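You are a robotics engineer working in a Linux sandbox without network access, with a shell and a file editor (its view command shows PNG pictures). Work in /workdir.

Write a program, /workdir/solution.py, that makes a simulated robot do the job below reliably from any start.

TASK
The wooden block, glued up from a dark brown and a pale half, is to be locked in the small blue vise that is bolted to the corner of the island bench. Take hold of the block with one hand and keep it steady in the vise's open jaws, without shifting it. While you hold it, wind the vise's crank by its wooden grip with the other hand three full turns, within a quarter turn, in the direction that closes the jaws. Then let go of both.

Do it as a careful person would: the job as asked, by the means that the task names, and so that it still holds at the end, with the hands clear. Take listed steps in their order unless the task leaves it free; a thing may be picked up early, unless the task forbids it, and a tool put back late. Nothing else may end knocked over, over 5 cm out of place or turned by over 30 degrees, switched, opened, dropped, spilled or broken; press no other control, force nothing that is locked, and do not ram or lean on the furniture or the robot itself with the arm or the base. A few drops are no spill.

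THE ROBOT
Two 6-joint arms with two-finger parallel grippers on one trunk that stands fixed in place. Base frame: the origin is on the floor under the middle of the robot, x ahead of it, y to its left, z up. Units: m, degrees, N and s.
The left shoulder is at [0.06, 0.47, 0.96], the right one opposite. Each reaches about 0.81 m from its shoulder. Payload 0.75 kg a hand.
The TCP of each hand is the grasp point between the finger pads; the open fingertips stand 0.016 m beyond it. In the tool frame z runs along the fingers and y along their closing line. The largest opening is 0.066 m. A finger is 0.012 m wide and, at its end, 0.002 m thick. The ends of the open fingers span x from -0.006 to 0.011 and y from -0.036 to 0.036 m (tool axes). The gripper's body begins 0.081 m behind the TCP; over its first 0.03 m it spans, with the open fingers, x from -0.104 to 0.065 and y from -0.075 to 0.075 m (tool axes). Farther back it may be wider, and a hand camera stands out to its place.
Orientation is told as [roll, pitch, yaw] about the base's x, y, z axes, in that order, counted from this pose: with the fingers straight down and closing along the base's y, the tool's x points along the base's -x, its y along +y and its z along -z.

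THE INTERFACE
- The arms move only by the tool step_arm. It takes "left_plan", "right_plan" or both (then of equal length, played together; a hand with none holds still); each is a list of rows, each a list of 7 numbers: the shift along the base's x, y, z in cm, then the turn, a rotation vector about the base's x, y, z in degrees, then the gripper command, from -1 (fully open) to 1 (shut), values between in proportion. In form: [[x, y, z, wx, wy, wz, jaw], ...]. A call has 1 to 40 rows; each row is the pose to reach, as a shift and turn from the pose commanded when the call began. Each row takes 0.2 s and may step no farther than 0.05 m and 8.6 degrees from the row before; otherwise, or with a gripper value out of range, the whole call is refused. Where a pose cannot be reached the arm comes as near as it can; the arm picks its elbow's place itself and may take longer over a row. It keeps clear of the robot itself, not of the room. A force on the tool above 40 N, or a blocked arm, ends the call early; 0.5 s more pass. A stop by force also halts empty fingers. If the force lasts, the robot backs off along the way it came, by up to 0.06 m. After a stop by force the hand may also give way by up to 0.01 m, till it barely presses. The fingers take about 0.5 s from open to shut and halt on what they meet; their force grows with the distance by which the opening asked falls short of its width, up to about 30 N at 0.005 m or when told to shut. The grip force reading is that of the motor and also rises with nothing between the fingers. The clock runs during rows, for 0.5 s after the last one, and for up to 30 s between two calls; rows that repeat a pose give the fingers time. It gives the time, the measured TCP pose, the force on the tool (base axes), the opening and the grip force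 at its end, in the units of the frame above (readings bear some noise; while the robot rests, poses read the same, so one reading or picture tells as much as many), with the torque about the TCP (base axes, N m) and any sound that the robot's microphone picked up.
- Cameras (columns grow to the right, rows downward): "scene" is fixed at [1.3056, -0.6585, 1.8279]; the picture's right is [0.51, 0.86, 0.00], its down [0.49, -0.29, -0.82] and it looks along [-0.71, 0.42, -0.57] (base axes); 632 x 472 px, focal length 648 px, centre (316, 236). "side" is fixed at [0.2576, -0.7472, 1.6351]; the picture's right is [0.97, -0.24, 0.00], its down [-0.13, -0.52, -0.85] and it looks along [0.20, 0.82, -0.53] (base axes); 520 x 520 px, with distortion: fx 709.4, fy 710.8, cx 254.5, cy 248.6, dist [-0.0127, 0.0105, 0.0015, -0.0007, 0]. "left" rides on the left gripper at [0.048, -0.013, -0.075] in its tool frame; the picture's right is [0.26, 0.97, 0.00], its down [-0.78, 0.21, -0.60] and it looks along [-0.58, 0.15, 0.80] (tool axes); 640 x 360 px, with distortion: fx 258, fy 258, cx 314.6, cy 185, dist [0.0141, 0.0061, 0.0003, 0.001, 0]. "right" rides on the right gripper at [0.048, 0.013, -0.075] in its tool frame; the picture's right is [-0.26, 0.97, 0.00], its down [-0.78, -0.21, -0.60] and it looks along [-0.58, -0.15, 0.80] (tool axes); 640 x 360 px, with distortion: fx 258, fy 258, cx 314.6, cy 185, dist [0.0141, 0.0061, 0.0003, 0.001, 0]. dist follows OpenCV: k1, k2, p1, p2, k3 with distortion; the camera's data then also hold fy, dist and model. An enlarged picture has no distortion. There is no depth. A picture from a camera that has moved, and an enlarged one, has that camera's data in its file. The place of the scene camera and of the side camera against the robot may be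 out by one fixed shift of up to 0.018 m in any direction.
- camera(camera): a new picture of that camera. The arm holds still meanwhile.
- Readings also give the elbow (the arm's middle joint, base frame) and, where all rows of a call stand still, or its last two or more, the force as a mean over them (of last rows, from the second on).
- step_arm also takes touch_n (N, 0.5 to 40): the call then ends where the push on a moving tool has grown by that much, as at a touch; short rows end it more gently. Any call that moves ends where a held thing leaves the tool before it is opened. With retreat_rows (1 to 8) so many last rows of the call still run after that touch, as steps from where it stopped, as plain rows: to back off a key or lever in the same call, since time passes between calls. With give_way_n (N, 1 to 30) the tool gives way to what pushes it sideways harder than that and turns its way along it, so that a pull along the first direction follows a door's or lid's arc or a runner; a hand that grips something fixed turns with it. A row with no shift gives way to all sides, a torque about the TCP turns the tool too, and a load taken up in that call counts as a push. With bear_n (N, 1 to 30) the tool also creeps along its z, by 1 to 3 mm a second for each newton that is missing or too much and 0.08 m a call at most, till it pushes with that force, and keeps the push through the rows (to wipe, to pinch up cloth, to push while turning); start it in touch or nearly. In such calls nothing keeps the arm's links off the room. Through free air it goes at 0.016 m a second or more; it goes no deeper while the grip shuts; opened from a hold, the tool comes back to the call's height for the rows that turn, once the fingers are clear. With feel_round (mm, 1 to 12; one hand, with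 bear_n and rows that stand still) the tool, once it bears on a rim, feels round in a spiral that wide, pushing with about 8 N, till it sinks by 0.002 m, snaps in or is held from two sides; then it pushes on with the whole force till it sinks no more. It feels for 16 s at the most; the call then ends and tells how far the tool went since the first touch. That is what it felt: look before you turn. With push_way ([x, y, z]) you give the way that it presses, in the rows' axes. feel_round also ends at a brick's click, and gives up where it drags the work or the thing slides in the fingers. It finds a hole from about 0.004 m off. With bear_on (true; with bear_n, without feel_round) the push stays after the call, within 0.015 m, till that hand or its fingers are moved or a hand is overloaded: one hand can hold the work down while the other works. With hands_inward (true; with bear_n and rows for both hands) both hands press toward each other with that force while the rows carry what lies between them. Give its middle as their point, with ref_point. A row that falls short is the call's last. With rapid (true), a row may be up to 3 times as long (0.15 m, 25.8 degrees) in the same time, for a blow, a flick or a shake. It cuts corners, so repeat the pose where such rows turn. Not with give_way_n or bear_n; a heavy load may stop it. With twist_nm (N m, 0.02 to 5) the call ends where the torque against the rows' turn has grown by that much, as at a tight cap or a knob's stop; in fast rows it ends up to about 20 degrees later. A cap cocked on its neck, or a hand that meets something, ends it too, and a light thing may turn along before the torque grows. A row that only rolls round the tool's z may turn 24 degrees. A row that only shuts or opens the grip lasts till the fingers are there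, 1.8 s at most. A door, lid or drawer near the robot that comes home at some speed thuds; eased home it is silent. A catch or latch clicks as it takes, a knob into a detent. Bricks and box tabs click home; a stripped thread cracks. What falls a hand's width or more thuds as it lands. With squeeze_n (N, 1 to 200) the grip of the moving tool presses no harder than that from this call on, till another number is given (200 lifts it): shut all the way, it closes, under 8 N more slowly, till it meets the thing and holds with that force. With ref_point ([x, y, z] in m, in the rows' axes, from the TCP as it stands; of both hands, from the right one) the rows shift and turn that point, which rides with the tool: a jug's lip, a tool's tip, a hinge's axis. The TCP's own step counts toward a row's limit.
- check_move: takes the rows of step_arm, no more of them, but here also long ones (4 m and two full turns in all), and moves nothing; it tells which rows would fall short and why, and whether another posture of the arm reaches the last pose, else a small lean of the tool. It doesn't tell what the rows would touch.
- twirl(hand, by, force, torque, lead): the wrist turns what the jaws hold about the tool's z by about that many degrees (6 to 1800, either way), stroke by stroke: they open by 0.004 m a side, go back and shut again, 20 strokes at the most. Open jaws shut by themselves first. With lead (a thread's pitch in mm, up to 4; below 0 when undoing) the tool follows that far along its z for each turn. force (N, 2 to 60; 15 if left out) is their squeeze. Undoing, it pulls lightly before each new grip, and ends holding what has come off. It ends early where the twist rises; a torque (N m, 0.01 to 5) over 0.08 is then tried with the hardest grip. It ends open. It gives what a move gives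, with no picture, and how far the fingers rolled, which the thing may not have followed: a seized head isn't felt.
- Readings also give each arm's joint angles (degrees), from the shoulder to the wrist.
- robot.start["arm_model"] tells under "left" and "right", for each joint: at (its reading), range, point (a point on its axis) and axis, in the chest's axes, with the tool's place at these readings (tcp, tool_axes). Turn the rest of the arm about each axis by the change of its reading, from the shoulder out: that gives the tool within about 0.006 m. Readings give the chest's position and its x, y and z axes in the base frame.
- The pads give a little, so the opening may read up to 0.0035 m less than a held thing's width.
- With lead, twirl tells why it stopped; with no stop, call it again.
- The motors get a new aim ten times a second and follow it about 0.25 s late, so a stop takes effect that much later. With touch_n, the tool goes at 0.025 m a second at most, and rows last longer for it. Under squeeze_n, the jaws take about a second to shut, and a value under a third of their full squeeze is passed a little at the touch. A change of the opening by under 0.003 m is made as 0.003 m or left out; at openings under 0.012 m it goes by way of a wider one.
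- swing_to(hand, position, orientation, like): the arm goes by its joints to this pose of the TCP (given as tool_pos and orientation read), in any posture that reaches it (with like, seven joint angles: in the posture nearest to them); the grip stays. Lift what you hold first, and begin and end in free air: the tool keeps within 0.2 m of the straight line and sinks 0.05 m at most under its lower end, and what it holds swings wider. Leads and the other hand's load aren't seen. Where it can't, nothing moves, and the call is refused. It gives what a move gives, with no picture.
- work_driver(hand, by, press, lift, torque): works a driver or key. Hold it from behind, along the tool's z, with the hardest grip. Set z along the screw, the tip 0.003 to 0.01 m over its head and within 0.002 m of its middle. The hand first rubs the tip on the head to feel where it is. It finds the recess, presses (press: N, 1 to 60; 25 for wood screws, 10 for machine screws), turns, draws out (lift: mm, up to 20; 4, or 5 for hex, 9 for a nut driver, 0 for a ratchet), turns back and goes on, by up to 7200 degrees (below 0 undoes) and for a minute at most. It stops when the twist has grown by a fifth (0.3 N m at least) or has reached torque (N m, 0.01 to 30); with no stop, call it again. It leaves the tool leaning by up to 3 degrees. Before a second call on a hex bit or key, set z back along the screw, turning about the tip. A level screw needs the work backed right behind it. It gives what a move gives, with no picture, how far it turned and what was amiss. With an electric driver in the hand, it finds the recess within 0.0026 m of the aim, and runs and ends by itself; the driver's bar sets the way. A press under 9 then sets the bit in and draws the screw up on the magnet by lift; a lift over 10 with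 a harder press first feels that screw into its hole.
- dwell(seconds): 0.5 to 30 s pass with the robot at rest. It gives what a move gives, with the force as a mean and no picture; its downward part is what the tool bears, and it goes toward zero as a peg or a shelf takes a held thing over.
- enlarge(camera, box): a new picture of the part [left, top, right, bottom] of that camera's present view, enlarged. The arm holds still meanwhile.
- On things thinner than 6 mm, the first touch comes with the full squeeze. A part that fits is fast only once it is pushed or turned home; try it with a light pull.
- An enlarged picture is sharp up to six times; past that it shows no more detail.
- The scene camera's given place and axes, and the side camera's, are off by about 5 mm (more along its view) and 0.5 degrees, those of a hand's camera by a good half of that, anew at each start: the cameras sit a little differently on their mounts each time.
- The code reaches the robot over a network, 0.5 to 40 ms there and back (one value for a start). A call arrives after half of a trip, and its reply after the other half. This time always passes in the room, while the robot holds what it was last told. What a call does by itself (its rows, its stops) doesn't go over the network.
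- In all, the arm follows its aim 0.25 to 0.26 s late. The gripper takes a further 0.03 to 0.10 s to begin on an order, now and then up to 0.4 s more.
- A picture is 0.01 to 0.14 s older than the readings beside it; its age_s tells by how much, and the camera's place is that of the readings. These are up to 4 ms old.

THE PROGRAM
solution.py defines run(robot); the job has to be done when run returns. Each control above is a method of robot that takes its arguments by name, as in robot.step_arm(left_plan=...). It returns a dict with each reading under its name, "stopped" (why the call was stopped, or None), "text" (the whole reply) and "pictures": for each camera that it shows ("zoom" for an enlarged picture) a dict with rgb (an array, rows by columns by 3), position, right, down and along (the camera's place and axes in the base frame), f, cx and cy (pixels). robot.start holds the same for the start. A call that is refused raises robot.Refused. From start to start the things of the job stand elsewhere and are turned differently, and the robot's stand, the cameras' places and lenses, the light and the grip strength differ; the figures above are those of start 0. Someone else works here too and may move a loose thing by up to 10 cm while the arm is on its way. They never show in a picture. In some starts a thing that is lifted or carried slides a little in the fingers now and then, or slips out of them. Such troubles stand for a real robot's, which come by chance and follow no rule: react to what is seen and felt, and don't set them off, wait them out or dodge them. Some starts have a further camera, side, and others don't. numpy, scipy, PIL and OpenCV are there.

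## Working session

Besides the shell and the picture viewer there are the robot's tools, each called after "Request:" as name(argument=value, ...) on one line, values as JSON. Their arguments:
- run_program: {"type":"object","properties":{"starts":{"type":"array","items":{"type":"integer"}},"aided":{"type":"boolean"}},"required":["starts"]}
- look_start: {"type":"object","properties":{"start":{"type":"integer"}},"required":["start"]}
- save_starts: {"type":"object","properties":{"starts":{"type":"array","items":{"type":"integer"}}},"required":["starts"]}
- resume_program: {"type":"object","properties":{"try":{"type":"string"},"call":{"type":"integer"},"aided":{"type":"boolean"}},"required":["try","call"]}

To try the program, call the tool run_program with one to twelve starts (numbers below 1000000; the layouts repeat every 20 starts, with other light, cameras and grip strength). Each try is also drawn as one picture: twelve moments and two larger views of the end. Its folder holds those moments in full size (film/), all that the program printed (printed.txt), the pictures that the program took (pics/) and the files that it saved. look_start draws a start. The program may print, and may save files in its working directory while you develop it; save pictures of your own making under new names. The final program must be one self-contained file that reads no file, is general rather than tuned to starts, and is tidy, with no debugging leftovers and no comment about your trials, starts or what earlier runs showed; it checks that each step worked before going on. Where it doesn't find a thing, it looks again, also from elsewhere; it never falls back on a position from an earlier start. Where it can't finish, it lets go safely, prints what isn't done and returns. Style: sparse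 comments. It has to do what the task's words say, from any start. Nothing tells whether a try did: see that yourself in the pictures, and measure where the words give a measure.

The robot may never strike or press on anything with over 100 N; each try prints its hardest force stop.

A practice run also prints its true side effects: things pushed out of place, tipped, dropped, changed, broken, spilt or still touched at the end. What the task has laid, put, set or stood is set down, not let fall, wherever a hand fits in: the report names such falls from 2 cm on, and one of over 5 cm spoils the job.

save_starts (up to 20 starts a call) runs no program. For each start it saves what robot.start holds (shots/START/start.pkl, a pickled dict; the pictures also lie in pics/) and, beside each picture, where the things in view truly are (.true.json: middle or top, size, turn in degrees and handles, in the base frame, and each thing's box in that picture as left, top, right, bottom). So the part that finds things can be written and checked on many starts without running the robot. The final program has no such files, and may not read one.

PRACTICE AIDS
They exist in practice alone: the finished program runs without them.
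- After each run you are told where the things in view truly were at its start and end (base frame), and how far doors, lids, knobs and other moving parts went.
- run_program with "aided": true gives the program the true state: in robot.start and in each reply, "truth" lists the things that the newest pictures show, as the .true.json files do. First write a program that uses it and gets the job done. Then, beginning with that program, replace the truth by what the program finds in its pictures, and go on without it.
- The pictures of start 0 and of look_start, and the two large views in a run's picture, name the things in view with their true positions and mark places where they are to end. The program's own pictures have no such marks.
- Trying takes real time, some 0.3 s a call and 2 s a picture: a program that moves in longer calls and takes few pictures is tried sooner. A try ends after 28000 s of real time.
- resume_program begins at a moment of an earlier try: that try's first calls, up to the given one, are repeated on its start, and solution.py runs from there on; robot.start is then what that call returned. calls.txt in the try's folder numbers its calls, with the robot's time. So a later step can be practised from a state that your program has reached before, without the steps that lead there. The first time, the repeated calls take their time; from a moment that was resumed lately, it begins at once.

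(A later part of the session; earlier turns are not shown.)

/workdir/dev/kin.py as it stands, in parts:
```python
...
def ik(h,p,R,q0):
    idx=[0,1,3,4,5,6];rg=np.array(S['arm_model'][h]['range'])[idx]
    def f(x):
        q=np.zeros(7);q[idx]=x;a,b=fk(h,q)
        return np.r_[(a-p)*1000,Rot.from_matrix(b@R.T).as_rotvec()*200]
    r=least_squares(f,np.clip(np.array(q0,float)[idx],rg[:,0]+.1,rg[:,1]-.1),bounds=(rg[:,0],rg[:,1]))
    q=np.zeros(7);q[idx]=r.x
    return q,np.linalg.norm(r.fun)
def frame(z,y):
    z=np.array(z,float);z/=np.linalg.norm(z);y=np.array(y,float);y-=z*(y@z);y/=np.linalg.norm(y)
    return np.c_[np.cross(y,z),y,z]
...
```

Request:
run_program(starts=[0,17], aided=true)

```text
start 0: the program ran to its end; ended at 323 s after 277 calls; force stops 2, the hardest at 40 N; side effects: none; picture: runs/014_start0/film.png
truly, at the start (base frame, m): glued block middle [0.59, 0.141, 0.935], turned 0.0 degrees; vise crank middle [0.59, -0.025, 0.922], turned to 0.0 degrees (shut 0.0, open 1800.0); pouring medium pump middle [0.565, 0.38, 1.025], slid to -0.0 (shut 0.0, open 0.013); pouring medium jar middle [0.55, 0.38, 0.921], turned 90.0 degrees; resin lamp plug middle [0.542, 0.64, 0.935], turned 90.0 degrees; resin lamp cord middle [0.599, 0.614, 0.863]
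truly, at the end (base frame, m): glued block middle [0.591, 0.143, 0.935], turned 0.0 degrees; vise crank middle [0.598, -0.001, 0.921], turned to 1095.2 degrees (shut 0.0, open 1800.0); vise jaw middle [0.59, 0.091, 0.917], slid to 0.0243 (shut -0.001, open 0.041); pouring medium pump middle [0.565, 0.38, 1.025], slid to -0.0 (shut 0.0, open 0.013); pouring medium jar middle [0.55, 0.38, 0.921], turned 90.0 degrees; badge press lever middle [0.852, 0.246, 1.143], turned to -0.0 degrees (shut 0.0, open 80.0); badge press ram middle [0.89, 0.21, 0.946], slid to -0.0 (shut -0.001, open 0.036)
truly, parts that move: vise crank turns from 0 (shut) to 1800 (open) degrees: 0 at the start, 0 to 1095.3 on the way, 1095.2 at the end; pouring medium pump slides from 0 (shut) to 13 (open) mm: -0 at the start, -0 to -0 on the way, -0 at the end; vise jaw slides from -1 (shut) to 41 (open) mm: 0 at the start, 0 to 24.3 on the way, 24.3 at the end; badge press lever turns from 0 (shut) to 80 (open) degrees: -0 at the start, -0 to -0 on the way, -0 at the end; badge press ram slides from -1 (shut) to 36 (open) mm: -0 at the start, -0 to -0 on the way, -0 at the end; badge press die tray slides from 0 (shut) to 85 (open) mm: 0 at the start, 0 to 0 on the way, 0 at the end
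n r 0 -> 0.0172 5.9 pos [-50.  -34.5 -42.4]
grip t284 q0.82 a  959.8 r68.5 u  3.2 v-3.4 dy-0.5 F[21.6, 14.6, -12.7] lag[-7.8  3.1 12.6] g18.2 L[ -2.  141.2  84.4]  |[590, 141, 935] 0.0 0 959.6 
grip t286 q0.82 a  974.5 r68.5 u  3.2 v-5.4 dy-0.2 F[20.4, 13.2, -14.6] lag[-9.2  6.  19.8] g18.2 L[ -2.1 141.2  84.4]  |[590, 141, 935] 0.0 0 974.6 
grip t287 q0.69 a  988.0 r68.5 u  2.8 v-6.6 dy-0.3 F[18.3, 10.0, -18.4] lag[-9.9  8.1 28.5] g18.5 L[ -2.1 141.2  84.5]  |[590, 141, 935] 0.0 0 988.0 
grip t289 q0.78 a 1003.4 r68.5 u  0.2 v-6.5 dy-0.1 F[15.6, 6.3, -16.1] lag[-8.1  8.1 34.1] g19.5 L[ -2.1 141.3  84.4]  |[590, 141, 935] 0.0 0 1003.8 
grip t291 q0.85 a 1017.3 r68.3 u -2.3 v-6.4 dy 0.5 F[-0.1, -2.5, -16.0] lag[-5.2  7.5 40.4] g19.8 L[ -1.9 141.6  84.4]  |[590, 142, 935] 0.0 0 1017.4 
grip t292 q0.76 a 1036.6 r68.2 u -4.4 v-4.3 dy 0.6 F[-6.6, -8.7, -13.1] lag[-4.4  5.2 34.8] g20.1 L[ -1.8 142.1  84.1]  |[590, 142, 935] 0.0 0 1036.7 
grip t294 q0.86 a 1062.0 r68.0 u-11.5 v-3.9 dy 1.0 F[-18.4, -15.2, -4.8] lag[-3.5  4.4 20. ] g19.8 L[ -1.6 142.6  84.2]  |[591, 143, 935] 0.0 0 1062.1 
   open r 0.066 -> 0.066 0.1 pos [-29.2 -34.5  69.1]
grip t297 q0.76 a 1064.5 r67.9 u-11.6 v-4.0 dy 0.9 F[1.5, 0.1, 0.2] lag[-3.9 -0.4 -4.2] g66.0 L[ -1.5 142.6  84.1]  |[591, 143, 935] 0.0 0 1064.4 
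grip t298 q0.79 a 1064.4 r67.9 u -5.2 v 1.2 dy 0.6 F[-15.5, -11.3, 2.4] lag[-1.9 -1.4 -2.5] g66.0 L[ -1.5 142.6  84.1]  |[591, 143, 935] 0.0 0 1064.4 
   open r 0 -> 0.0195 8.5 pos [-22.  -29.2  66.8]
grip t304 q0.74 a 1080.5 r67.9 u -1.0 v 2.1 dy 0.5 F[-17.1, -11.7, 9.4] lag[ -2.   -2.  -13.4] g19.8 L[ -1.4 142.9  84. ]  |[591, 143, 935] 0.0 0 1080.3 
grip t306 q0.73 a 1093.7 r68.2 u  7.3 v 2.6 dy 0.7 F[-14.9, -9.6, 10.4] lag[ -4.3  -2.8 -21.6] g16.8 L[ -1.4 143.1  83.9]  |[591, 143, 935] 0.0 0 1093.3 
grip t308 q0.83 a 1094.5 r68.5 u  9.0 v 2.7 dy 0.9 F[-15.6, -10.6, 11.1] lag[ -3.7  -2.9 -24.6] g16.2 L[ -1.4 143.1  83.9]  |[591, 143, 935] 0.0 0 1094.3 
   open r 0.066 -> 0.066 0.2 pos [ 27.3 -26.9  62.1]
   open l 0.066 -> 0.0657 0.0 pos [ -0.6 142.8  83.9]
      mv [ 0.  0. 60.] () -> [ -2.5 142.2 148.1] lag[ 3.3  2.6 -0. ]
      mv [-110.    0.   50.] () -> [-105.9  138.2  185.8] lag[-3.3  6.6 12.3]
      mv [1.7 5.5 0.7] (array([-0.5, -0.1,  0.2]),) -> [-107.7  141.4  185.8] lag[ 0.2  8.9 13. ]
look l t323 q0.70 m0.88 pos [-109.3  140.6  186.6] err [ 7.   8.5 -4.6] [-0.2 -1.7 -0.2] lag[ 0.2  8.9 13. ] c1094.5 j-0.6  |[591, 143, 935] 0.0 0 1095.2
   block q0.50 [-0.1  1.8 -0.1]

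start 17: the program ran to its end; ended at 241 s after 226 calls; force stops 1, the hardest at 40 N; side effects: none; picture: runs/014_start17/film.png
truly, at the start (base frame, m): glued block middle [0.54, 0.191, 0.935], turned 0.0 degrees; vise crank middle [0.54, 0.025, 0.922], turned to 0.0 degrees (shut 0.0, open 1800.0); pouring medium pump middle [0.515, 0.43, 1.025], slid to -0.0 (shut 0.0, open 0.013); vise jaw middle [0.54, 0.116, 0.917], slid to 0.0 (shut -0.001, open 0.041); pouring medium jar middle [0.5, 0.43, 0.921], turned 90.0 degrees
truly, at the end (base frame, m): glued block middle [0.542, 0.193, 0.935], turned 0.0 degrees; vise crank middle [0.548, 0.049, 0.921], turned to 1095.0 degrees (shut 0.0, open 1800.0); vise jaw middle [0.54, 0.14, 0.917], slid to 0.0243 (shut -0.001, open 0.041); pouring medium pump middle [0.515, 0.43, 1.025], slid to -0.0 (shut 0.0, open 0.013); pouring medium jar middle [0.5, 0.43, 0.921], turned 90.0 degrees; badge press lever middle [0.802, 0.296, 1.143], turned to -0.0 degrees (shut 0.0, open 80.0); badge press ram middle [0.84, 0.26, 0.946], slid to -0.0 (shut -0.001, open 0.036)
truly, parts that move: vise crank turns from 0 (shut) to 1800 (open) degrees: 0 at the start, 0 to 1095 on the way, 1095 at the end; pouring medium pump slides from 0 (shut) to 13 (open) mm: -0 at the start, -0 to -0 on the way, -0 at the end; vise jaw slides from -1 (shut) to 41 (open) mm: 0 at the start, 0 to 24.3 on the way, 24.3 at the end; badge press lever turns from 0 (shut) to 80 (open) degrees: -0 at the start, -0 to -0 on the way, -0 at the end; badge press ram slides from -1 (shut) to 36 (open) mm: -0 at the start, -0 to -0 on the way, -0 at the end; badge press die tray slides from 0 (shut) to 85 (open) mm: 0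 at the start, 0 to 0 on the way, 0 at the end; resin lamp start button slides from 0 (shut) to 4 (open) mm: -0 at the start, -0 to -0 on the way, -0 at the end
5 L[ -0.8 141.3  86.5]  |[542, 191, 935] 0.0 0 976.0 
grip t202 q0.82 a  997.5 r69.1 u  6.6 v 5.2 dy-0.9 F[12.8, 10.7, -18.2] lag[-8.5  7.3 38. ] g16.8 L[ -0.8 141.6  86.5]  |[542, 191, 935] 0.0 0 995.4 
grip t204 q0.81 a 1012.1 r69.1 u  4.1 v 5.2 dy-1.4 F[0.5, -5.6, -17.5] lag[-6.   8.  43.9] g17.7 L[ -0.7 141.8  86.5]  |[542, 191, 935] 0.0 0 1010.3 
grip t205 q0.86 a 1027.6 r69.5 u  3.8 v 8.2 dy-1.8 F[-3.2, -7.5, -17.4] lag[-5.7  5.4 45. ] g18.0 L[ -0.6 142.2  86.5]  |[542, 192, 935] 0.0 0 1026.0 
grip t207 q0.83 a 1042.9 r69.7 u  2.8 v 9.0 dy-1.8 F[-4.2, -6.1, -13.2] lag[-4.   4.8 39.6] g18.3 L[ -0.6 142.3  86.6]  |[542, 192, 935] 0.0 0 1042.0 
grip t209 q0.72 a 1064.1 r69.5 u -4.3 v 8.5 dy-1.4 F[-14.4, -20.6, -7.7] lag[-3.2  4.9 27.5] g20.1 L[ -0.3 143.   86.5]  |[542, 193, 935] 0.0 0 1064.2 
grip t210 q0.70 a 1083.5 r68.6 u -6.9 v 9.8 dy-0.8 F[-21.2, -20.7, -1.0] lag[-0.9  1.7 17.4] g20.1 L[ -0.1 143.5  86.4]  |[542, 193, 935] 0.0 0 1084.0 
grip t212 q0.77 a 1093.4 r67.8 u -4.3 v13.8 dy-0.7 F[-22.8, -19.7, 2.4] lag[ 5.8 -4.4  8.3] g19.8 L[ -0.3 143.5  86.2]  |[542, 193, 935] 0.0 0 1094.0 
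   open r 0.066 -> 0.0657 0.7 pos [ 15.1 -15.4  72.8]
grip t215 q0.63 a 1093.9 r68.1 u -3.4 v15.4 dy-0.1 F[-7.4, -9.8, 2.2] lag[-3.3  0.1  3.6] g65.7 L[ -0.3 143.5  86.2]  |[542, 193, 935] 0.0 0 1094.6 
grip t217 q0.76 a 1093.8 r68.2 u -0.6 v 4.4 dy-0.0 F[13.4, 14.1, -4.0] lag[-2.1 -4.4 14.7] g65.7 L[ -0.3 143.4  86.2]  |[542, 193, 935] 0.0 0 1094.6 
grip t219 q0.59 a 1094.1 r68.1 u -1.7 v 0.3 dy 0.1 F[16.0, 16.8, -7.6] lag[-1.9 -4.8 20.9] g65.7 L[ -0.3 143.4  86.2]  |[542, 193, 935] 0.0 0 1094.6 
   open r 0 -> 0.0198 6.8 pos [ 13.1 -31.6  67. ]
grip t225 q0.62 a 1093.5 r67.6 u -1.7 v 0.4 dy-0.2 F[-23.9, -19.5, 0.2] lag[ 5.3 -4.5 10.4] g19.8 L[ -0.4 143.5  86.2]  |[542, 193, 935] 0.0 0 1094.2 
grip t226 q0.61 a 1094.3 r67.7 u -0.7 v 1.3 dy-0.5 F[-17.9, -15.3, 2.5] lag[ 7.4 -7.   6.3] g19.8 L[ -0.4 143.5  86.2]  |[542, 193, 935] 0.0 0 1095.0 
   open r 0.066 -> 0.066 0.0 pos [ 15.4 -30.4  64.7]
   open l 0.066 -> 0.066 0.1 pos [ -1.4 141.3  87. ]
      mv [ 0.  0. 60.] () -> [  0.8 139.9 131.7] lag[ 2.4  0.4 14.8]
      mv [-110.    0.   50.] () -> [-105.5  137.1  193.8] lag[-1.3  3.2  2.7]
      mv [ 1.3  6.6 -7.3] (array([ 0. ,  0.3, -0. ]),) -> [-106.4  143.2  186.4] lag[0.9 3.7 2.8]
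look l t241 q0.63 m0.87 pos [-108.5  145.   186.1] err [ 1.2  8.2 -7.4] [ 1.4 -3.  -0.7] lag[0.9 3.7 2.8] c1094.3 j-0.2  |[542, 193, 935] 0.0 0 1095.0
   block q0.47 [-0.1  1.9 -0. ]
```

```bash
cd /workdir && sed -e 's/ L\[[^]]*\]//' -e 's/|.*//' -e 's/ q0\...//' runs/014_start0/printed.txt | cut -c1-150 | head -150
```

```text
      mv [ 167.9 -313.4  -36.3] (array([  0.4, -32.5,  -0.2]),) -> [-135.   143.   232.2] lag[ 1.  -1.3  4.3]
      mv [ 11.   -1.3 -65.7] (array([-0.8, -0.3,  0.2]),) -> [-124.7  139.1  170.4] lag[1.7 1.3 0.4]
look l t9 m0.88 pos [-115.9  147.8  165.8] err [ 8.8  8.7 -4.6] [-0.3 -1.4 -0.4] lag[1.7 1.3 0.4] c0.0 j0.0  
      mv [ 61.9  -6.1 -29.3] (array([1. , 1.6, 0.4]),) -> [-56.5 143.2 130.7] lag[ 4.1 -0.1  6.2]
look l t12 m0.88 pos [-56.5 144.1 130.1] err [ 8.8  9.6 -5.2] [-0.2 -1.6 -0.3] lag[ 4.1 -0.1  6.2] c0.0 j0.0  
   block [-0.   0.2  0.4]
      mv [50.6 -1.3 -3.7] (array([-3. , -2.8,  0.1]),) -> [ -4.8 142.3 126.4] lag[3.1 0.4 6.3]
look l t15 m0.88 pos [ -4.3 142.1 127. ] err [ 9.3  9.4 -4.5] [-0.5 -1.2 -0. ] lag[3.1 0.4 6.3] c0.0 j0.0  
   block [-0.1  0.2  0.2]
      mv [-1.7  0.6 -0.5] (array([ 0.7, -0.7, -0.6]),) -> [ -2.7 143.3 122.4] lag[-0.2 -0.4 10.3]
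look l t16 m0.88 pos [ -2.9 143.4 122.3] err [ 9.1  9.5 -4.6] [-0.4 -1.1 -0.1] lag[-0.2 -0.4 10.3] c0.0 j0.0  
   block [-0.2  0.2  0.2]
      mv [  1.2  -1.4 -20.2] (array([ 1.1,  1.5, -0. ]),) -> [ -3.3 142.6 109.4] lag[ 1.4 -0.9  3. ]
      mv [  0.4  -0.6 -11.1] (array([ 0.6,  0.8, -0. ]),) -> [ -3.2 141.4  95.8] lag[ 1.6 -0.3  5.5]
      mv [ 0.4  0.5 -1.6] (array([0.1, 0.1, 0.1]),) -> [ -2.8 140.9  95.7] lag[1.6 0.6 4. ]
      mv [ 0.7  1.  -1.6] (array([0.1, 0.1, 0.1]),) -> [ -3.5 141.8  91.8] lag[3.  0.7 6.3]
   settled t25 [ -3.5 141.8  91.8] lag[3.  0.7 6.3] turn[0.1 0.3 0.3]
   open l 0.048 -> 0.0479 0.1 pos [ -2.7 141.2  91.7]
look l t27 m0.88 pos [ -3.3 141.   91.3] err [ 8.5  9.3 -5. ] [-0.  -1.6 -0.1] lag[2.2 1.3 6.4] c0.0 j0.0  
   block [-0.2  0.2  0.1]
      mv [ 0.7  0.9 -3.4] (array([0.2, 0.3, 0.1]),) -> [ -3.  141.5  90.2] lag[2.6 1.7 4.1]
      mv [ 0.4  0.4 -2.6] (array([0.1, 0.2, 0.1]),) -> [ -2.7 142.6  88.7] lag[2.7 1.1 3. ]
      mv [-0.3 -0.7 -1.6] (array([ 0.1,  0.1, -0.1]),) -> [ -2.7 142.5  87.8] lag[2.3 0.5 2.3]
      mv [-0.3 -0.6 -0.9] (array([ 0.1,  0.1, -0.1]),) -> [ -3.1 142.5  82.8] lag[ 2.4 -0.1  6.4]
   settled t33 [ -3.1 142.5  82.8] lag[ 2.4 -0.1  6.4] turn[-0.5  0.3  0.2]
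   open l 0.066 -> 0.066 0.0 pos [ -3.5 142.9  82.7]
      mv [ 0.  0. 60.] () -> [ -2.5 142.9 142.7] lag[ 1.8 -0.5  6.5]
      mv [-110.    0.   50.] () -> [-107.2  138.6  180.1] lag[-3.5  3.8 19.1]
      mv [-16.9   3.3 -13.6] (array([-1.6, -0.7,  0.2]),) -> [-125.2  143.8  167.1] lag[-2.4  1.9 18.5]
look l t40 m0.88 pos [-125.3  143.5  167.4] err [ 8.4  9.  -4.7] [-0.4 -1.4 -0.4] lag[-2.4  1.9 18.5] c0.0 j0.0  
      mv [ 71.2  -1.6 -30.9] (array([-0.2, -0.1,  0.2]),) -> [-60.5 144.4 149.3] lag[ 4.  -0.6  5.7]
look l t43 m0.88 pos [-60.4 144.6 148.6] err [ 8.5  9.2 -5.4] [-0.3 -1.7 -0.1] lag[ 4.  -0.6  5.7] c0.0 j0.0  
   block [-0.1  0.3  0.6]
      mv [ 54.4  -1.7 -22.1] (array([-1.4, -1.8,  0. ]),) -> [ -5.6 141.2 125. ] lag[3.6 1.  7.2]
look l t46 m0.88 pos [ -5.3 141.6 125.6] err [ 8.8  9.5 -4.8] [-0.4 -1.4 -0. ] lag[3.6 1.  7.2] c0.0 j0.0  
   block [-0.3  0.2  0.3]
      mv [-0.8  1.1  0.8] (array([ 0.2, -0.4, -0.4]),) -> [ -3.9 141.1 126.1] lag[1.4 2.6 7.5]
look l t48 m0.88 pos [ -3.7 140.9 126.2] err [ 9.   9.3 -4.7] [-0.4 -1.2 -0.1] lag[1.4 2.6 7.5] c0.0 j0.0  
   block [-0.3  0.2  0.2]
      mv [  3.    1.3 -22.9] (array([1.3, 1.7, 0.3]),) -> [ -2.  144.  105.6] lag[2.7 0.8 5.2]
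      mv [-0.6 -2.  -8.5] (array([ 0.5,  0.6, -0.2]),) -> [ -1.4 143.7  98.7] lag[ 1.5 -1.   3.6]
      mv [-0.9 -1.8 -3.6] (array([ 0.2,  0.3, -0.2]),) -> [ -2.1 142.6  93.1] lag[ 1.2 -1.7  5.5]
      mv [-0.4 -0.7 -0. ] (array([ 0. , -0. , -0.1]),) -> [ -2.2 142.3  93. ] lag[ 0.9 -2.1  5.6]
   settled t57 [ -2.2 142.3  93. ] lag[ 0.9 -2.1  5.6] turn[0.8 0.2 0. ]
   open l 0.048 -> 0.0479 0.0 pos [ -2.5 142.   92.8]
look l t58 m0.88 pos [ -2.8 142.1  92.2] err [ 8.7  9.5 -5.3] [-0.4 -1.6  0. ] lag[ 1.2 -1.8  5.8] c0.0 j0.0  
   block [-0.1  0.1  0.6]
      mv [ 0.  -0.3 -4. ] (array([ 0.2,  0.3, -0. ]),) -> [ -2.2 141.   90.8] lag[ 0.6 -1.   3.2]
      mv [ 0.6  0.8 -3. ] (array([0.2, 0.2, 0.1]),) -> [ -2.5 141.2  87.5] lag[ 1.5 -0.4  3.5]
      mv [ 0.4  0.6 -0.7] (array([0. , 0.1, 0.1]),) -> [ -2.5 141.1  86.7] lag[1.9 0.3 3.6]
      mv [ 0.4  0.7 -0.1] (array([0. , 0. , 0.1]),) -> [ -3.2 142.1  83.9] lag[3.1 0.  6.3]
   settled t64 [ -3.2 142.1  83.9] lag[3.1 0.  6.3] turn[ 0.2 -0.1  0.6]
   open l 0.066 -> 0.066 0.1 pos [ -3.5 142.5  83.8]
      mv [ 0.  0. 60.] () -> [ -2.3 142.2 143.4] lag[ 2.2 -0.   6.8]
      mv [-110.    0.   50.] () -> [-106.2  138.6  181.6] lag[-3.9  3.5 18.6]
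      mv [-18.    3.2 -15.1] (array([-0.6, -0.7,  0.6]),) -> [-126.1  143.1  167.1] lag[-2.   2.2 18. ]
look l t72 m0.88 pos [-126.2  142.5  167.6] err [ 8.6  8.8 -4.7] [-0.3 -1.5 -0.3] lag[-2.   2.2 18. ] c0.0 j0.0  
      mv [ 72.   -0.7 -31.1] (array([-0.5, -0.4, -0.2]),) -> [-60.1 144.5 147.8] lag[ 4.  -0.5  6.6]
look l t74 m0.88 pos [-60.1 144.7 147.4] err [ 8.6  9.  -5.2] [-0.3 -1.7 -0.2] lag[ 4.  -0.5  6.6] c0.0 j0.0  
   block [-0.2  0.1  0.6]
      mv [ 54.1  -2.  -20.9] (array([-1.5, -1.7,  0.1]),) -> [ -5.5 141.3 126.4] lag[3.4 0.9 6.7]
look l t77 m0.88 pos [ -5.5 141.7 127. ] err [ 8.6  9.4 -4.6] [-0.4 -1.4  0.1] lag[3.4 0.9 6.7] c0.0 j0.0  
   block [-0.2  0.1  0.3]
      mv [-0.7  0.9 -0.6] (array([ 0.2, -0.4, -0.4]),) -> [ -4.3 141.3 122.7] lag[ 1.5  2.2 10.4]
look l t79 m0.88 pos [ -3.8 141.3 122.8] err [ 9.   9.4 -4.5] [-0.4 -1.1  0. ] lag[ 1.5  2.2 10.4] c0.0 j0.0  
   block [-0.2  0.1  0.2]
      mv [  2.4   0.7 -20.5] (array([1.1, 1.5, 0.2]),) -> [ -2.4 143.  109.1] lag[2.5 1.2 3.6]
      mv [  0.1  -1.1 -10.9] (array([ 0.6,  0.8, -0.1]),) -> [ -1.6 142.9  98.7] lag[1.8 0.2 3.1]
      mv [-0.5 -1.1 -3.6] (array([ 0.2,  0.3, -0.1]),) -> [ -1.2 142.8  95.8] lag[ 1.  -0.8  2.4]
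      mv [-0.5 -1.  -1.6] (array([ 0.1,  0.1, -0.1]),) -> [ -1.6 142.8  92.4] lag[ 0.9 -1.8  4.2]
      mv [-0.6 -1.  -0. ] (array([ 0. , -0. , -0.1]),) -> [ -2.1 142.5  90.1] lag[ 0.8 -2.5  6.5]
   settled t89 [ -2.1 142.5  90.1] lag[ 0.8 -2.5  6.5] turn[ 0.4  0.1 -0.1]
   open l 0.048 -> 0.0479 0.0 pos [ -2.1 142.1  90.2]
look l t91 m0.88 pos [ -2.6 142.   89.3] err [ 8.6  9.4 -5.4] [-0.3 -1.6 -0.1] lag[ 0.8 -2.1  6.4] c0.0 j0.0  
   block [-0.2  0.1  0.3]
      mv [-0.1 -0.2 -2. ] (array([ 0.1,  0.1, -0. ]),) -> [ -2.8 140.9  89.3] lag[ 0.9 -1.3  4.4]
      mv [ 0.6  0.9 -2. ] (array([0.1, 0.1, 0.1]),) -> [ -2.7 140.5  88.5] lag[1.4 0.  3.3]
      mv [ 0.8  1.3 -1.4] (array([0.1, 0.1, 0.1]),) -> [ -2.4 140.5  86.5] lag[1.9 1.3 3.8]
      mv [ 0.8  1.3 -0. ] (array([0. , 0. , 0.1]),) -> [ -2.  141.3  86.3] lag[2.3 1.7 4. ]
   settled t97 [ -2.  141.3  86.3] lag[2.3 1.7 4. ] turn[0.3 0.6 0.3]
   open l 0 -> 0.0356 14.1 pos [ -1.7 141.5  84.3]
look r t104 m0.81 pos [ -64.8 -205.5   80.6] err [ 5.4 14.9 -6.1] [-0.9 -0.5  0.3] lag[ 0.3 -0.8  5.5] c1.1 j0.0  
look r t108 m0.81 pos [  -4.6 -156.1   63.8] err [ 5.4 16.6 -7.5] [-0.9 -1.4  0.4] lag[2.4 2.1 9.6] c-0.3 j0.0  
look r t110 m0.81 pos [  -4.5 -115.4   69.4] err [ 4.8 16.5 -7.2] [-0.8 -1.5  0.3] lag[2.2 2.4 9.9] c-0.7 j0.0  
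grip t110 a   -0.5 r67.9 u -4.2 v-61.4 dy 1.0 F[-15.7, -8.5, 3.6] lag[2.2 2.4 9.9] g66.0  
look r t113 m0.81 pos [ -3.6 -53.6  68.9] err [ 5.5 17.1 -6.5] [-0.8 -1.6  0.5] lag[ 2.1  2.6 10.9] c-0.1 j0.0  
grip t113 a   -0.1 r68.0 u -3.5 v 1.6 dy-0.2 F[-16.7, -11.3, 2.9] lag[ 2.1  2.6 10.9] g66.0  
   open r 0 -> 0.0198 8.9 pos [ -2.8 -52.3  68.9]
grip t119 a   17.5 r68.0 u  0.4 v 2.8 dy 0.2 F[-16.6, -10.3, 7.5] lag[1.4 1.  1.7] g19.5  
grip t121 a   35.0 r68.2 u  5.0 v 2.2 dy 0.8 F[-15.3, -7.5, 8.8] lag[-0.6  1.  -2.8] g17.5  
grip t122 a   48.7 r68.2 u  7.4 v 3.1 dy 0.1 F[-12.0, -5.6, 10.9] lag[-0.9  1.  -7.3] g16.8  
grip t123 a   68.7 r68.3 u  7.5 v 0.2 dy-0.2 F[-7.5, -4.6, 11.0] lag[-3.9  4.3 -6.8] g16.8  
grip t125 a   99.7 r67.9 u  7.0 v-1.6 dy 0.0 F[-10.0, -6.4, 8.8] lag[-1.9  5.6  5.6] g17.2  
grip t126 a  114.8 r67.8 u  9.5 v-3.4 dy 2.2 F[4.8, -0.1, 6.6] lag[-4.3  5.2 -0.6] g16.2  
grip t128 a  134.9 r67.7 u 12.7 v-1.3 dy-0.5 F[9.9, 3.6, 4.2] lag[-4.   5.8  4.4] g15.5  
grip t130 a  166.4 r67.5 u 22.1 v-0.2 dy-0.5 F[21.1, 12.3, -1.4] lag[ 0.3  4.6 22.2] g13.5  
   open r 0.066 -> 0.0657 0.0 pos [ 36.  -51.7 -73.8]
grip t133 a  166.4 r67.7 u 21.7 v-0.0 dy-0.4 F[-0.3, -0.1, -0.7] lag[ 2.6  2.2 10.9] g65.7  
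grip t134 a  166.6 r67.7 u 17.9 v-1.9 dy-0.7 F[15.0, 7.3, -6.6] lag[ 2.9  4.4 25.7] g65.7  
grip t136 a  166.6 r67.7 u 15.1 v-0.8 dy-0.8 F[17.9, 10.7, -13.3] lag[ 4.8  5.3 37. ] g65.7  
grip t138 a  166.5 r67.8 u 12.9 v 0.1 dy-0.1 F[16.4, 9.0, -12.2] lag[ 5.   4.5 37.8] g65.7  
   open r 0 -> 0.0158 8.0 pos [ 26.6 -50.7 -69.9]
grip t144 a  182.8 r67.9 u  9.0 v 0.5 dy-0.7 F[23.3, 13.8, -11.3] lag[ 5.4  4.8 46.1] g16.2  
grip t146 a  201.6 r68.1 u  6.0 v 0.5 dy-1.0 F[22.4, 15.2, -21.6] lag[ 6.9  6.2 55.7] g17.2  
grip t148 a  218.8 r68.4 u  3.7 v 0.3 dy-0.9 F[22.4, 15.9, -26.0] lag[ 5.7  7.6 60.6] g17.8  
   STOP right stopped in row 3 (right hand): the force on the tool passed its limit at 40 N (the readings are from after the stop); the commanded pose
grip t149 a  225.8 r68.5 u  4.1 v 0.5 dy-1.0 F[-18.2, -12.5, 6.8] lag[0. 0. 0.] g17.5  
   open r 0.066 -> 0.0657 0.0 pos [-41.  -47.9 -35.2]
grip t152 a  225.1 r68.7 u  2.6 v 2.8 dy-0.7 F[-2.2, -0.6, -7.9] lag[ 0.8  1.9 23.7] g65.7  
grip t154 a  224.9 r68.8 u  1.4 v 4.5 dy-0.9 F[0.0, 0.5, 2.8] lag[-2.  -2.3  0.1] g66.0  
grip t156 a  224.9 r68.8 u  7.1 v-0.4 dy-0.9 F[2.3, 2.5, 3.6] lag[-5.  -1.9 -8. ] g65.7  
look r t162 m0.81 pos [ -70.2 -218.5   88.6] err [ 5.1 17.  -7.3] [-0.9 -1.4  0.4] lag[-2.9 -2.6 10.4] c224.7 j0.0  
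look r t167 m0.81 pos [ -42.3 -154.9  -33.4] err [ 4.6 15.2 -4.9] [-1.6 -1.1  0.3] lag[-2.2  0.4 -4.6] c226.0 j0.0  
look r t169 m0.81 pos [ -41.8 -106.8  -51.1] err [ 5.8 18.1 -6.7] [-1.  -1.6  0.4] lag[-1.7  0.1 -4.8] c224.7 j0.0  
grip t169 a  224.7 r68.1 u  6.7 v-56.9 dy 0.1 F[-12.2, -7.8, 6.8] lag[-1.7  0.1 -4.8] g65.7  
look r t172 m0.81 pos [-40.3 -50.9 -51.7] err [ 6.  18.  -6.4] [-0.8 -1.4  0.5] lag[-2.5  1.  -3.7] c224.7 j0.0  
grip t172 a  224.7 r68.1 u  8.3 v-1.0 dy 0.1 F[-13.1, -10.7, 7.8] lag[-2.5  1.  -3.7] g65.7  
   open r 0 -> 0.0165 5.5 pos [-39.6 -50.2 -51.5]
grip t179 a  232.8 r68.3 u  5.8 v-3.2 dy-0.4 F[22.0, 12.6, -10.8] lag[-9.6  4.   8.8] g17.2  
grip t180 a  247.1 r68.5 u  3.8 v-3.9 dy-0.6 F[21.0, 12.7, -13.6] lag[-10.2   5.8  15.5] g17.8  
grip t182 a  262.2 r68.4 u  3.0 v-5.2 dy-0.1 F[23.0, 12.8, -16.9] lag[-11.    7.4  22.4] g18.2  
grip t184 a  275.7 r68.4 u  2.7 v-5.4 dy-0.1 F[14.7, 7.1, -17.7] lag[-10.1   8.7  31.2] g18.5  
grip t185 a  289.0 r68.5 u  0.6 v-5.7 dy 0.4 F[6.8, 0.1, -17.3] lag[-7.6  8.7 38.9] g19.5  
grip t186 a  304.7 r68.3 u -1.5 v-4.9 dy 0.3 F[-3.7, -7.0, -16.4] lag[-6.  8. 41.] g19.8  
grip t188 a  324.6 r68.2 u -4.5 v-3.2 dy 0.7 F[-7.6, -8.1, -11.1] lag[-5.7  6.  31.7] g19.8  
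grip t189 a  350.6 r68.1 u-12.2 v-3.0 dy 1.0 F[-22.1, -17.6, -2.7] lag[-5.1  5.3 17.1] g19.8  
   open r 0.066 -> 0.066 0.1 pos [-20.2 -48.9  71.2]
grip t193 a  352.2 r67.9 u-11.7 v-3.0 dy 1.2 F[1.1, -0.1, 1.4] lag[-4.7  0.7 -3.1] g66.0  
grip t195 a  352.4 r68.2 u -4.7 v 1.2 dy 1.2 F[-16.3, -8.6, 3.2] lag[-3.4 -0.5 -1.4] g66.0  
   open r 0 -> 0.0198 9.3 pos [-13.4 -43.9  68.7]
grip t201 a  369.6 r68.1 u -1.6 v 3.1 dy 0.5 F[-17.9, -11.5, 6.8] lag[ -2.9  -1.6 -13.2] g19.8  
grip t202 a  388.8 r68.6 u  2.2 v 2.3 dy 1.6 F[-13.9, -8.8, 9.5] lag[ -5.3  -2.1 -20.5] g19.1  
grip t204 a  403.8 r68.6 u  6.2 v 3.0 dy 0.7 F[-11.3, -5.5, 11.5] lag[ -5.8  -1.8 -23.7] g17.2  
grip t206 a  424.1 r68.9 u  6.8 v 0.6 dy 0.5 F[-10.9, -6.0, 10.6] lag[ -9.4   0.8 -22.6] g16.8  
grip t207 a  455.6 r68.4 u  6.0 v-2.2 dy 0.7 F[-12.5, -6.2, 9.6] lag[-8.1  3.1 -9.5] g17.2  
grip t208 a  474.7 r68.3 u  9.1 v-1.6 dy 0.5 F[-7.3, -5.9, 8.7] lag[ -9.1   2.7 -10.9] g16.2  
grip t210 a  491.3 r67.8 u 11.7 v-1.9 dy 0.9 F[9.6, 4.0, 3.7] lag[-10.2   2.7  -9.6] g15.8  
grip t211 a  518.3 r68.0 u 17.7 v-1.0 dy-0.0 F[19.3, 10.1, 0.3] lag[-7.2  2.6  5.3] g14.5  
grip t213 a  544.2 r67.8 u 19.7 v-2.2 dy 0.0 F[21.4, 12.7, -5.1] lag[-5.3  3.8 17.8] g13.9  
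   open r 0.066 -> 0.066 0.0 pos [ 12.3 -44.8 -74.3]
grip t217 a  544.7 r67.8 u 19.1 v-1.8 dy-0.0 F[-0.6, 0.1, -0.4] lag[-2.4 -0.8 -2.1] g66.0  
grip t218 a  544.8 r67.6 u 17.0 v-2.0 dy 0.2 F[10.7, 5.4, -3.3] lag[-3.9  1.   4.8] g66.0  
grip t220 a  545.1 r67.6 u 15.9 v-2.7 dy 1.7 F[14.2, 8.6, -7.5] lag[-3.2  2.1 14.7] g66.0  
grip t221 a  545.1 r67.4 u 14.3 v-1.3 dy 2.1 F[12.5, 6.1, -11.7] lag[-1.2  3.1 23.7] g66.0  
grip t223 a  546.0 r67.0 u 13.7 v-3.1 dy 4.9 F[10.0, 5.0, -10.9] lag[-0.6  3.3 24.4] g66.0  
   open r 0 -> 0.0158 9.0 pos [  4.6 -40.2 -71.5]
grip t229 a  564.7 r68.0 u  8.8 v 2.5 dy-0.2 F[20.2, 13.9, -17.5] lag[-0.1  2.9 33.5] g16.5  
grip t230 a  582.4 r68.1 u  6.6 v 2.3 dy-0.4 F[19.5, 13.0, -18.7] lag[-1.3  4.  36.7] g16.8  
grip t232 a  599.1 r68.3 u  4.0 v 2.4 dy-0.1 F[13.0, 9.0, -20.9] lag[-1.5  4.2 40.4] g17.8  
grip t233 a  628.0 r68.3 u  6.5 v 3.6 dy-0.1 F[14.8, 8.3, -15.5] lag[-4.2  3.  31.8] g16.8  
```

```bash
cd /workdir/dev && cat > t_rev.py <<'E'
from kin import *
import sys;sys.path.insert(0,'/workdir')
np.set_printoptions(precision=1,suppress=True,linewidth=170)
a=np.array([np.cos(np.radians(20)),0,-np.sin(np.radians(20))]);Y=np.array([0,1.,0])
sl=np.radians(35);z=np.sin(sl)*a+np.cos(sl)*Y;R=frame(z,np.cross(Y,a))
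def depth(t): return .0045+.0085*np.interp((t-10)%360,[0,100,180,280,360],[-1,1,1,-1,-1])
for X,Yy in((.54,0),(.59,0),(.54,.05)):
    q=[30,35,0,85,-45,-40,-40];Q=[];T=np.arange(0,361,5)
    for t in T:
        th=np.radians(t)
        q,er=ik('right',np.array([X+.068*np.sin(th),Yy-.045,.89+.068*np.cos(th)])+depth(t)*a,R,q);Q.append(q)
    Q=np.array(Q);print(X,Yy)
    for j in (0,1,3,4,5,6): print('  j',j,'min',T[Q[:,j].argmin()],Q[:,j].min().round(1),'max',T[Q[:,j].argmax()],Q[:,j].max().round(1))
    print(np.diff(Q[::4,1]))
E
python3 t_rev.py; cd /workdir; grep '^grip' runs/014_start17/printed.txt | sed -e 's/ L\[[^]]*\]//' -e 's/|.*//' -e 's/ q0\...//' -e 's/grip t[0-9]* //' -e 's/ r6.\..//' -e 's/dy[ -][0-9.]*//' | head -50
```

```text
0.54 0
  j 0 min 100 30.2 max 280 40.8
  j 1 min 320 29.8 max 135 56.2
  j 3 min 105 72.0 max 280 108.4
  j 4 min 70 -53.2 max 260 -22.6
  j 5 min 225 -47.2 max 30 -31.5
  j 6 min 250 -60.6 max 65 -30.4
[ 3.7  4.6  4.8  4.4  3.5  2.   0.4 -0.8 -1.9 -3.1 -4.  -4.5 -4.5 -4.  -2.7 -0.9  0.8  2.3]
0.59 0
  j 0 min 100 27.6 max 280 36.5
  j 1 min 315 35.4 max 125 64.3
  j 3 min 105 52.9 max 280 98.1
  j 4 min 75 -69.6 max 255 -31.1
  j 5 min 230 -42.6 max 30 -29.6
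  j 6 min 250 -53.4 max 75 -12.9
[ 4.2  5.3  5.4  4.8  3.6  1.5 -0.5 -1.8 -2.7 -3.7 -4.5 -4.7 -4.5 -3.8 -2.3 -0.5  1.2  2.8]
0.54 0.05
  j 0 min 100 34.7 max 280 45.8
  j 1 min 320 34.4 max 130 60.9
  j 3 min 105 61.1 max 280 99.4
  j 4 min 75 -54.4 max 265 -17.3
  j 5 min 230 -41.1 max 30 -25.4
  j 6 min 255 -62.1 max 70 -26.4
[ 3.7  4.7  4.9  4.4  3.5  1.8  0.1 -1.1 -2.2 -3.3 -4.1 -4.4 -4.3 -3.8 -2.4 -0.7  0.9  2.3]
a   -0.3 u -3.4 v-59.3  F[-13.3, -11.6, 3.7] lag[1.7 2.8 9.4] g66.0  
a   -0.3 u -1.3 v 1.1  F[-13.0, -14.9, 4.2] lag[ 0.8  3.1 10.6] g66.0  
a   -0.5 u -0.6 v 1.2  F[4.8, 3.2, 1.9] lag[-2.1  1.8 12. ] g66.0  
a   -0.2 u -0.6 v-0.8  F[11.4, 9.8, -1.9] lag[-2.7  3.  21.1] g66.0  
a   -0.3 u -2.8 v 1.0  F[8.7, 7.0, -6.1] lag[-0.9  2.1 29.1] g66.0  
a   14.5 u -3.2 v 1.8  F[-17.9, -14.1, 5.0] lag[ 5.8  0.7 10. ] g19.8  
a   34.6 u  0.2 v 2.2  F[-17.6, -11.7, 6.8] lag[ 5.6 -0.7  5.5] g19.5  
a   55.0 u  4.3 v 2.2  F[-16.9, -10.7, 7.8] lag[ 3.4 -1.5  5.9] g18.0  
a   70.8 u  7.0 v 2.1  F[-11.5, -7.4, 9.1] lag[ 3.4 -1.8  0.6] g17.1  
a   92.2 u  8.1 v 0.0  F[-9.7, -5.2, 9.3] lag[3.1 0.  0.9] g16.5  
a  117.0 u 13.5 v-0.6  F[-17.4, -14.7, 11.3] lag[ 2.2 -0.1  6.4] g15.3  
a  136.8 u 14.2 v-2.2  F[13.3, 11.4, 0.0] lag[-0.1  1.2 12.3] g15.0  
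a  163.4 u 18.5 v-4.3  F[20.5, 18.1, -4.2] lag[ 2.2  2.9 26.9] g14.1  
a  182.7 u 17.3 v-5.6  F[20.3, 16.4, -8.7] lag[ 0.2  6.2 38.1] g14.4  
a  203.7 u 14.1 v-5.6  F[19.0, 15.5, -13.4] lag[ 1.7  8.1 47.5] g15.3  
a  220.8 u 11.6 v-5.7  F[17.5, 13.0, -14.1] lag[-0.5  9.8 51.6] g15.6  
a  239.0 u  9.6 v-5.7  F[15.6, 11.2, -17.7] lag[-1.5 10.4 54.3] g16.2  
a  256.8 u  8.2 v-4.6  F[16.5, 13.6, -20.0] lag[-2.6 10.  57.8] g16.2  
a  260.3 u  7.9 v-4.3  F[-1.0, -1.1, 3.1] lag[0. 0. 0.] g16.5  
a  260.9 u  3.7 v-4.2  F[7.3, 6.7, -8.8] lag[-0.3  1.8 18.9] g66.0  
a  261.5 u -2.5 v 2.6  F[3.8, 2.4, 4.1] lag[-3.1 -1.  -4.7] g66.0  
a  261.5 u -2.0 v 0.7  F[2.8, 3.0, 6.0] lag[ -2.7  -1.8 -10.9] g66.0  
a  261.6 u  0.2 v-0.3  F[-0.3, -1.6, 4.5] lag[ -2.   -1.6 -11.4] g66.0  
a  258.2 u -1.8 v-1.8  F[15.1, 14.8, -9.0] lag[-3.6  1.1 16.5] g19.8  
a  269.3 u -3.5 v-1.7  F[14.5, 15.1, -18.4] lag[-2.6  2.2 27.1] g20.1  
a  283.1 u -5.9 v-2.2  F[1.5, 1.2, -17.5] lag[ 0.   3.5 34.1] g20.1  
a  301.7 u -6.0 v-0.8  F[-4.0, -5.1, -14.9] lag[ 0.7  1.8 35.7] g20.4  
a  323.6 u -6.9 v 0.9  F[-8.6, -8.1, -9.7] lag[ 1.5  0.2 25.1] g20.1  
a  350.6 u-14.1 v-0.1  F[-18.9, -17.3, -1.8] lag[2.5 0.3 9.9] g19.8  
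a  352.0 u-13.9 v-0.9  F[2.7, 1.6, 6.1] lag[ -3.2  -1.6 -10.4] g65.7  
a  351.6 u -6.3 v-0.6  F[-14.2, -11.6, 3.4] lag[ 2.1 -0.2 -3.2] g65.7  
a  351.7 u -2.8 v-0.4  F[-11.3, -9.2, 3.7] lag[ 1.  -0.4 -1.6] g65.7  
a  363.3 u  4.9 v 2.8  F[-14.4, -12.4, 5.7] lag[  2.5  -3.3 -10.4] g17.7  
a  379.0 u  7.9 v 3.1  F[-14.7, -10.8, 9.6] lag[  0.9  -3.9 -18.6] g16.5  
a  393.9 u 10.5 v 3.2  F[-11.9, -7.5, 11.3] lag[ -0.2  -4.5 -22.5] g16.2  
a  406.2 u 12.6 v 3.2  F[-8.7, -3.8, 12.8] lag[ -1.   -4.7 -27.8] g15.6  
a  430.8 u 11.0 v-2.7  F[-6.6, -6.5, 10.9] lag[ -6.7  -0.2 -22.4] g16.2  
a  459.7 u  8.4 v-5.1  F[3.2, 2.2, 7.7] lag[ -6.6   1.3 -12.8] g16.5  
a  477.9 u 11.1 v-5.0  F[1.8, -0.5, 7.0] lag[ -7.5   1.2 -15.5] g15.9  
a  498.7 u 13.2 v-5.7  F[10.0, 6.3, 3.5] lag[-7.1  1.7 -8.9] g15.3  
a  528.4 u 21.1 v-5.1  F[18.3, 15.4, -0.9] lag[-4.   1.4  7.5] g13.8  
a  529.2 u 22.0 v-6.8  F[-13.7, -10.2, 8.4] lag[ 0.8 -0.5 -2.1] g65.4  
a  529.1 u 16.8 v-1.4  F[9.1, 7.5, -1.2] lag[-1.8  1.1  1.1] g65.4  
a  528.7 u 14.1 v 1.0  F[11.3, 8.5, -5.8] lag[-0.9  1.6  8.2] g65.4  
a  549.2 u 15.6 v 0.6  F[20.3, 17.0, -9.3] lag[-3.9  2.6 12.6] g15.0  
a  568.7 u 13.7 v-0.5  F[19.2, 15.9, -14.5] lag[-5.1  5.7 21.5] g15.3  
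a  585.4 u 11.1 v-0.6  F[17.9, 11.8, -17.5] lag[-6.9  7.4 25. ] g15.9  
a  602.1 u  8.6 v-0.4  F[16.3, 10.7, -18.5] lag[-7.8  8.3 29.4] g16.2  
a  619.4 u  6.6 v 0.4  F[15.5, 11.1, -19.2] lag[-8.5  8.  33. ] g16.8  
a  637.1 u  5.7 v 1.5  F[11.3, 8.1, -17.9] lag[-8.9  7.4 36.5] g17.1  
```

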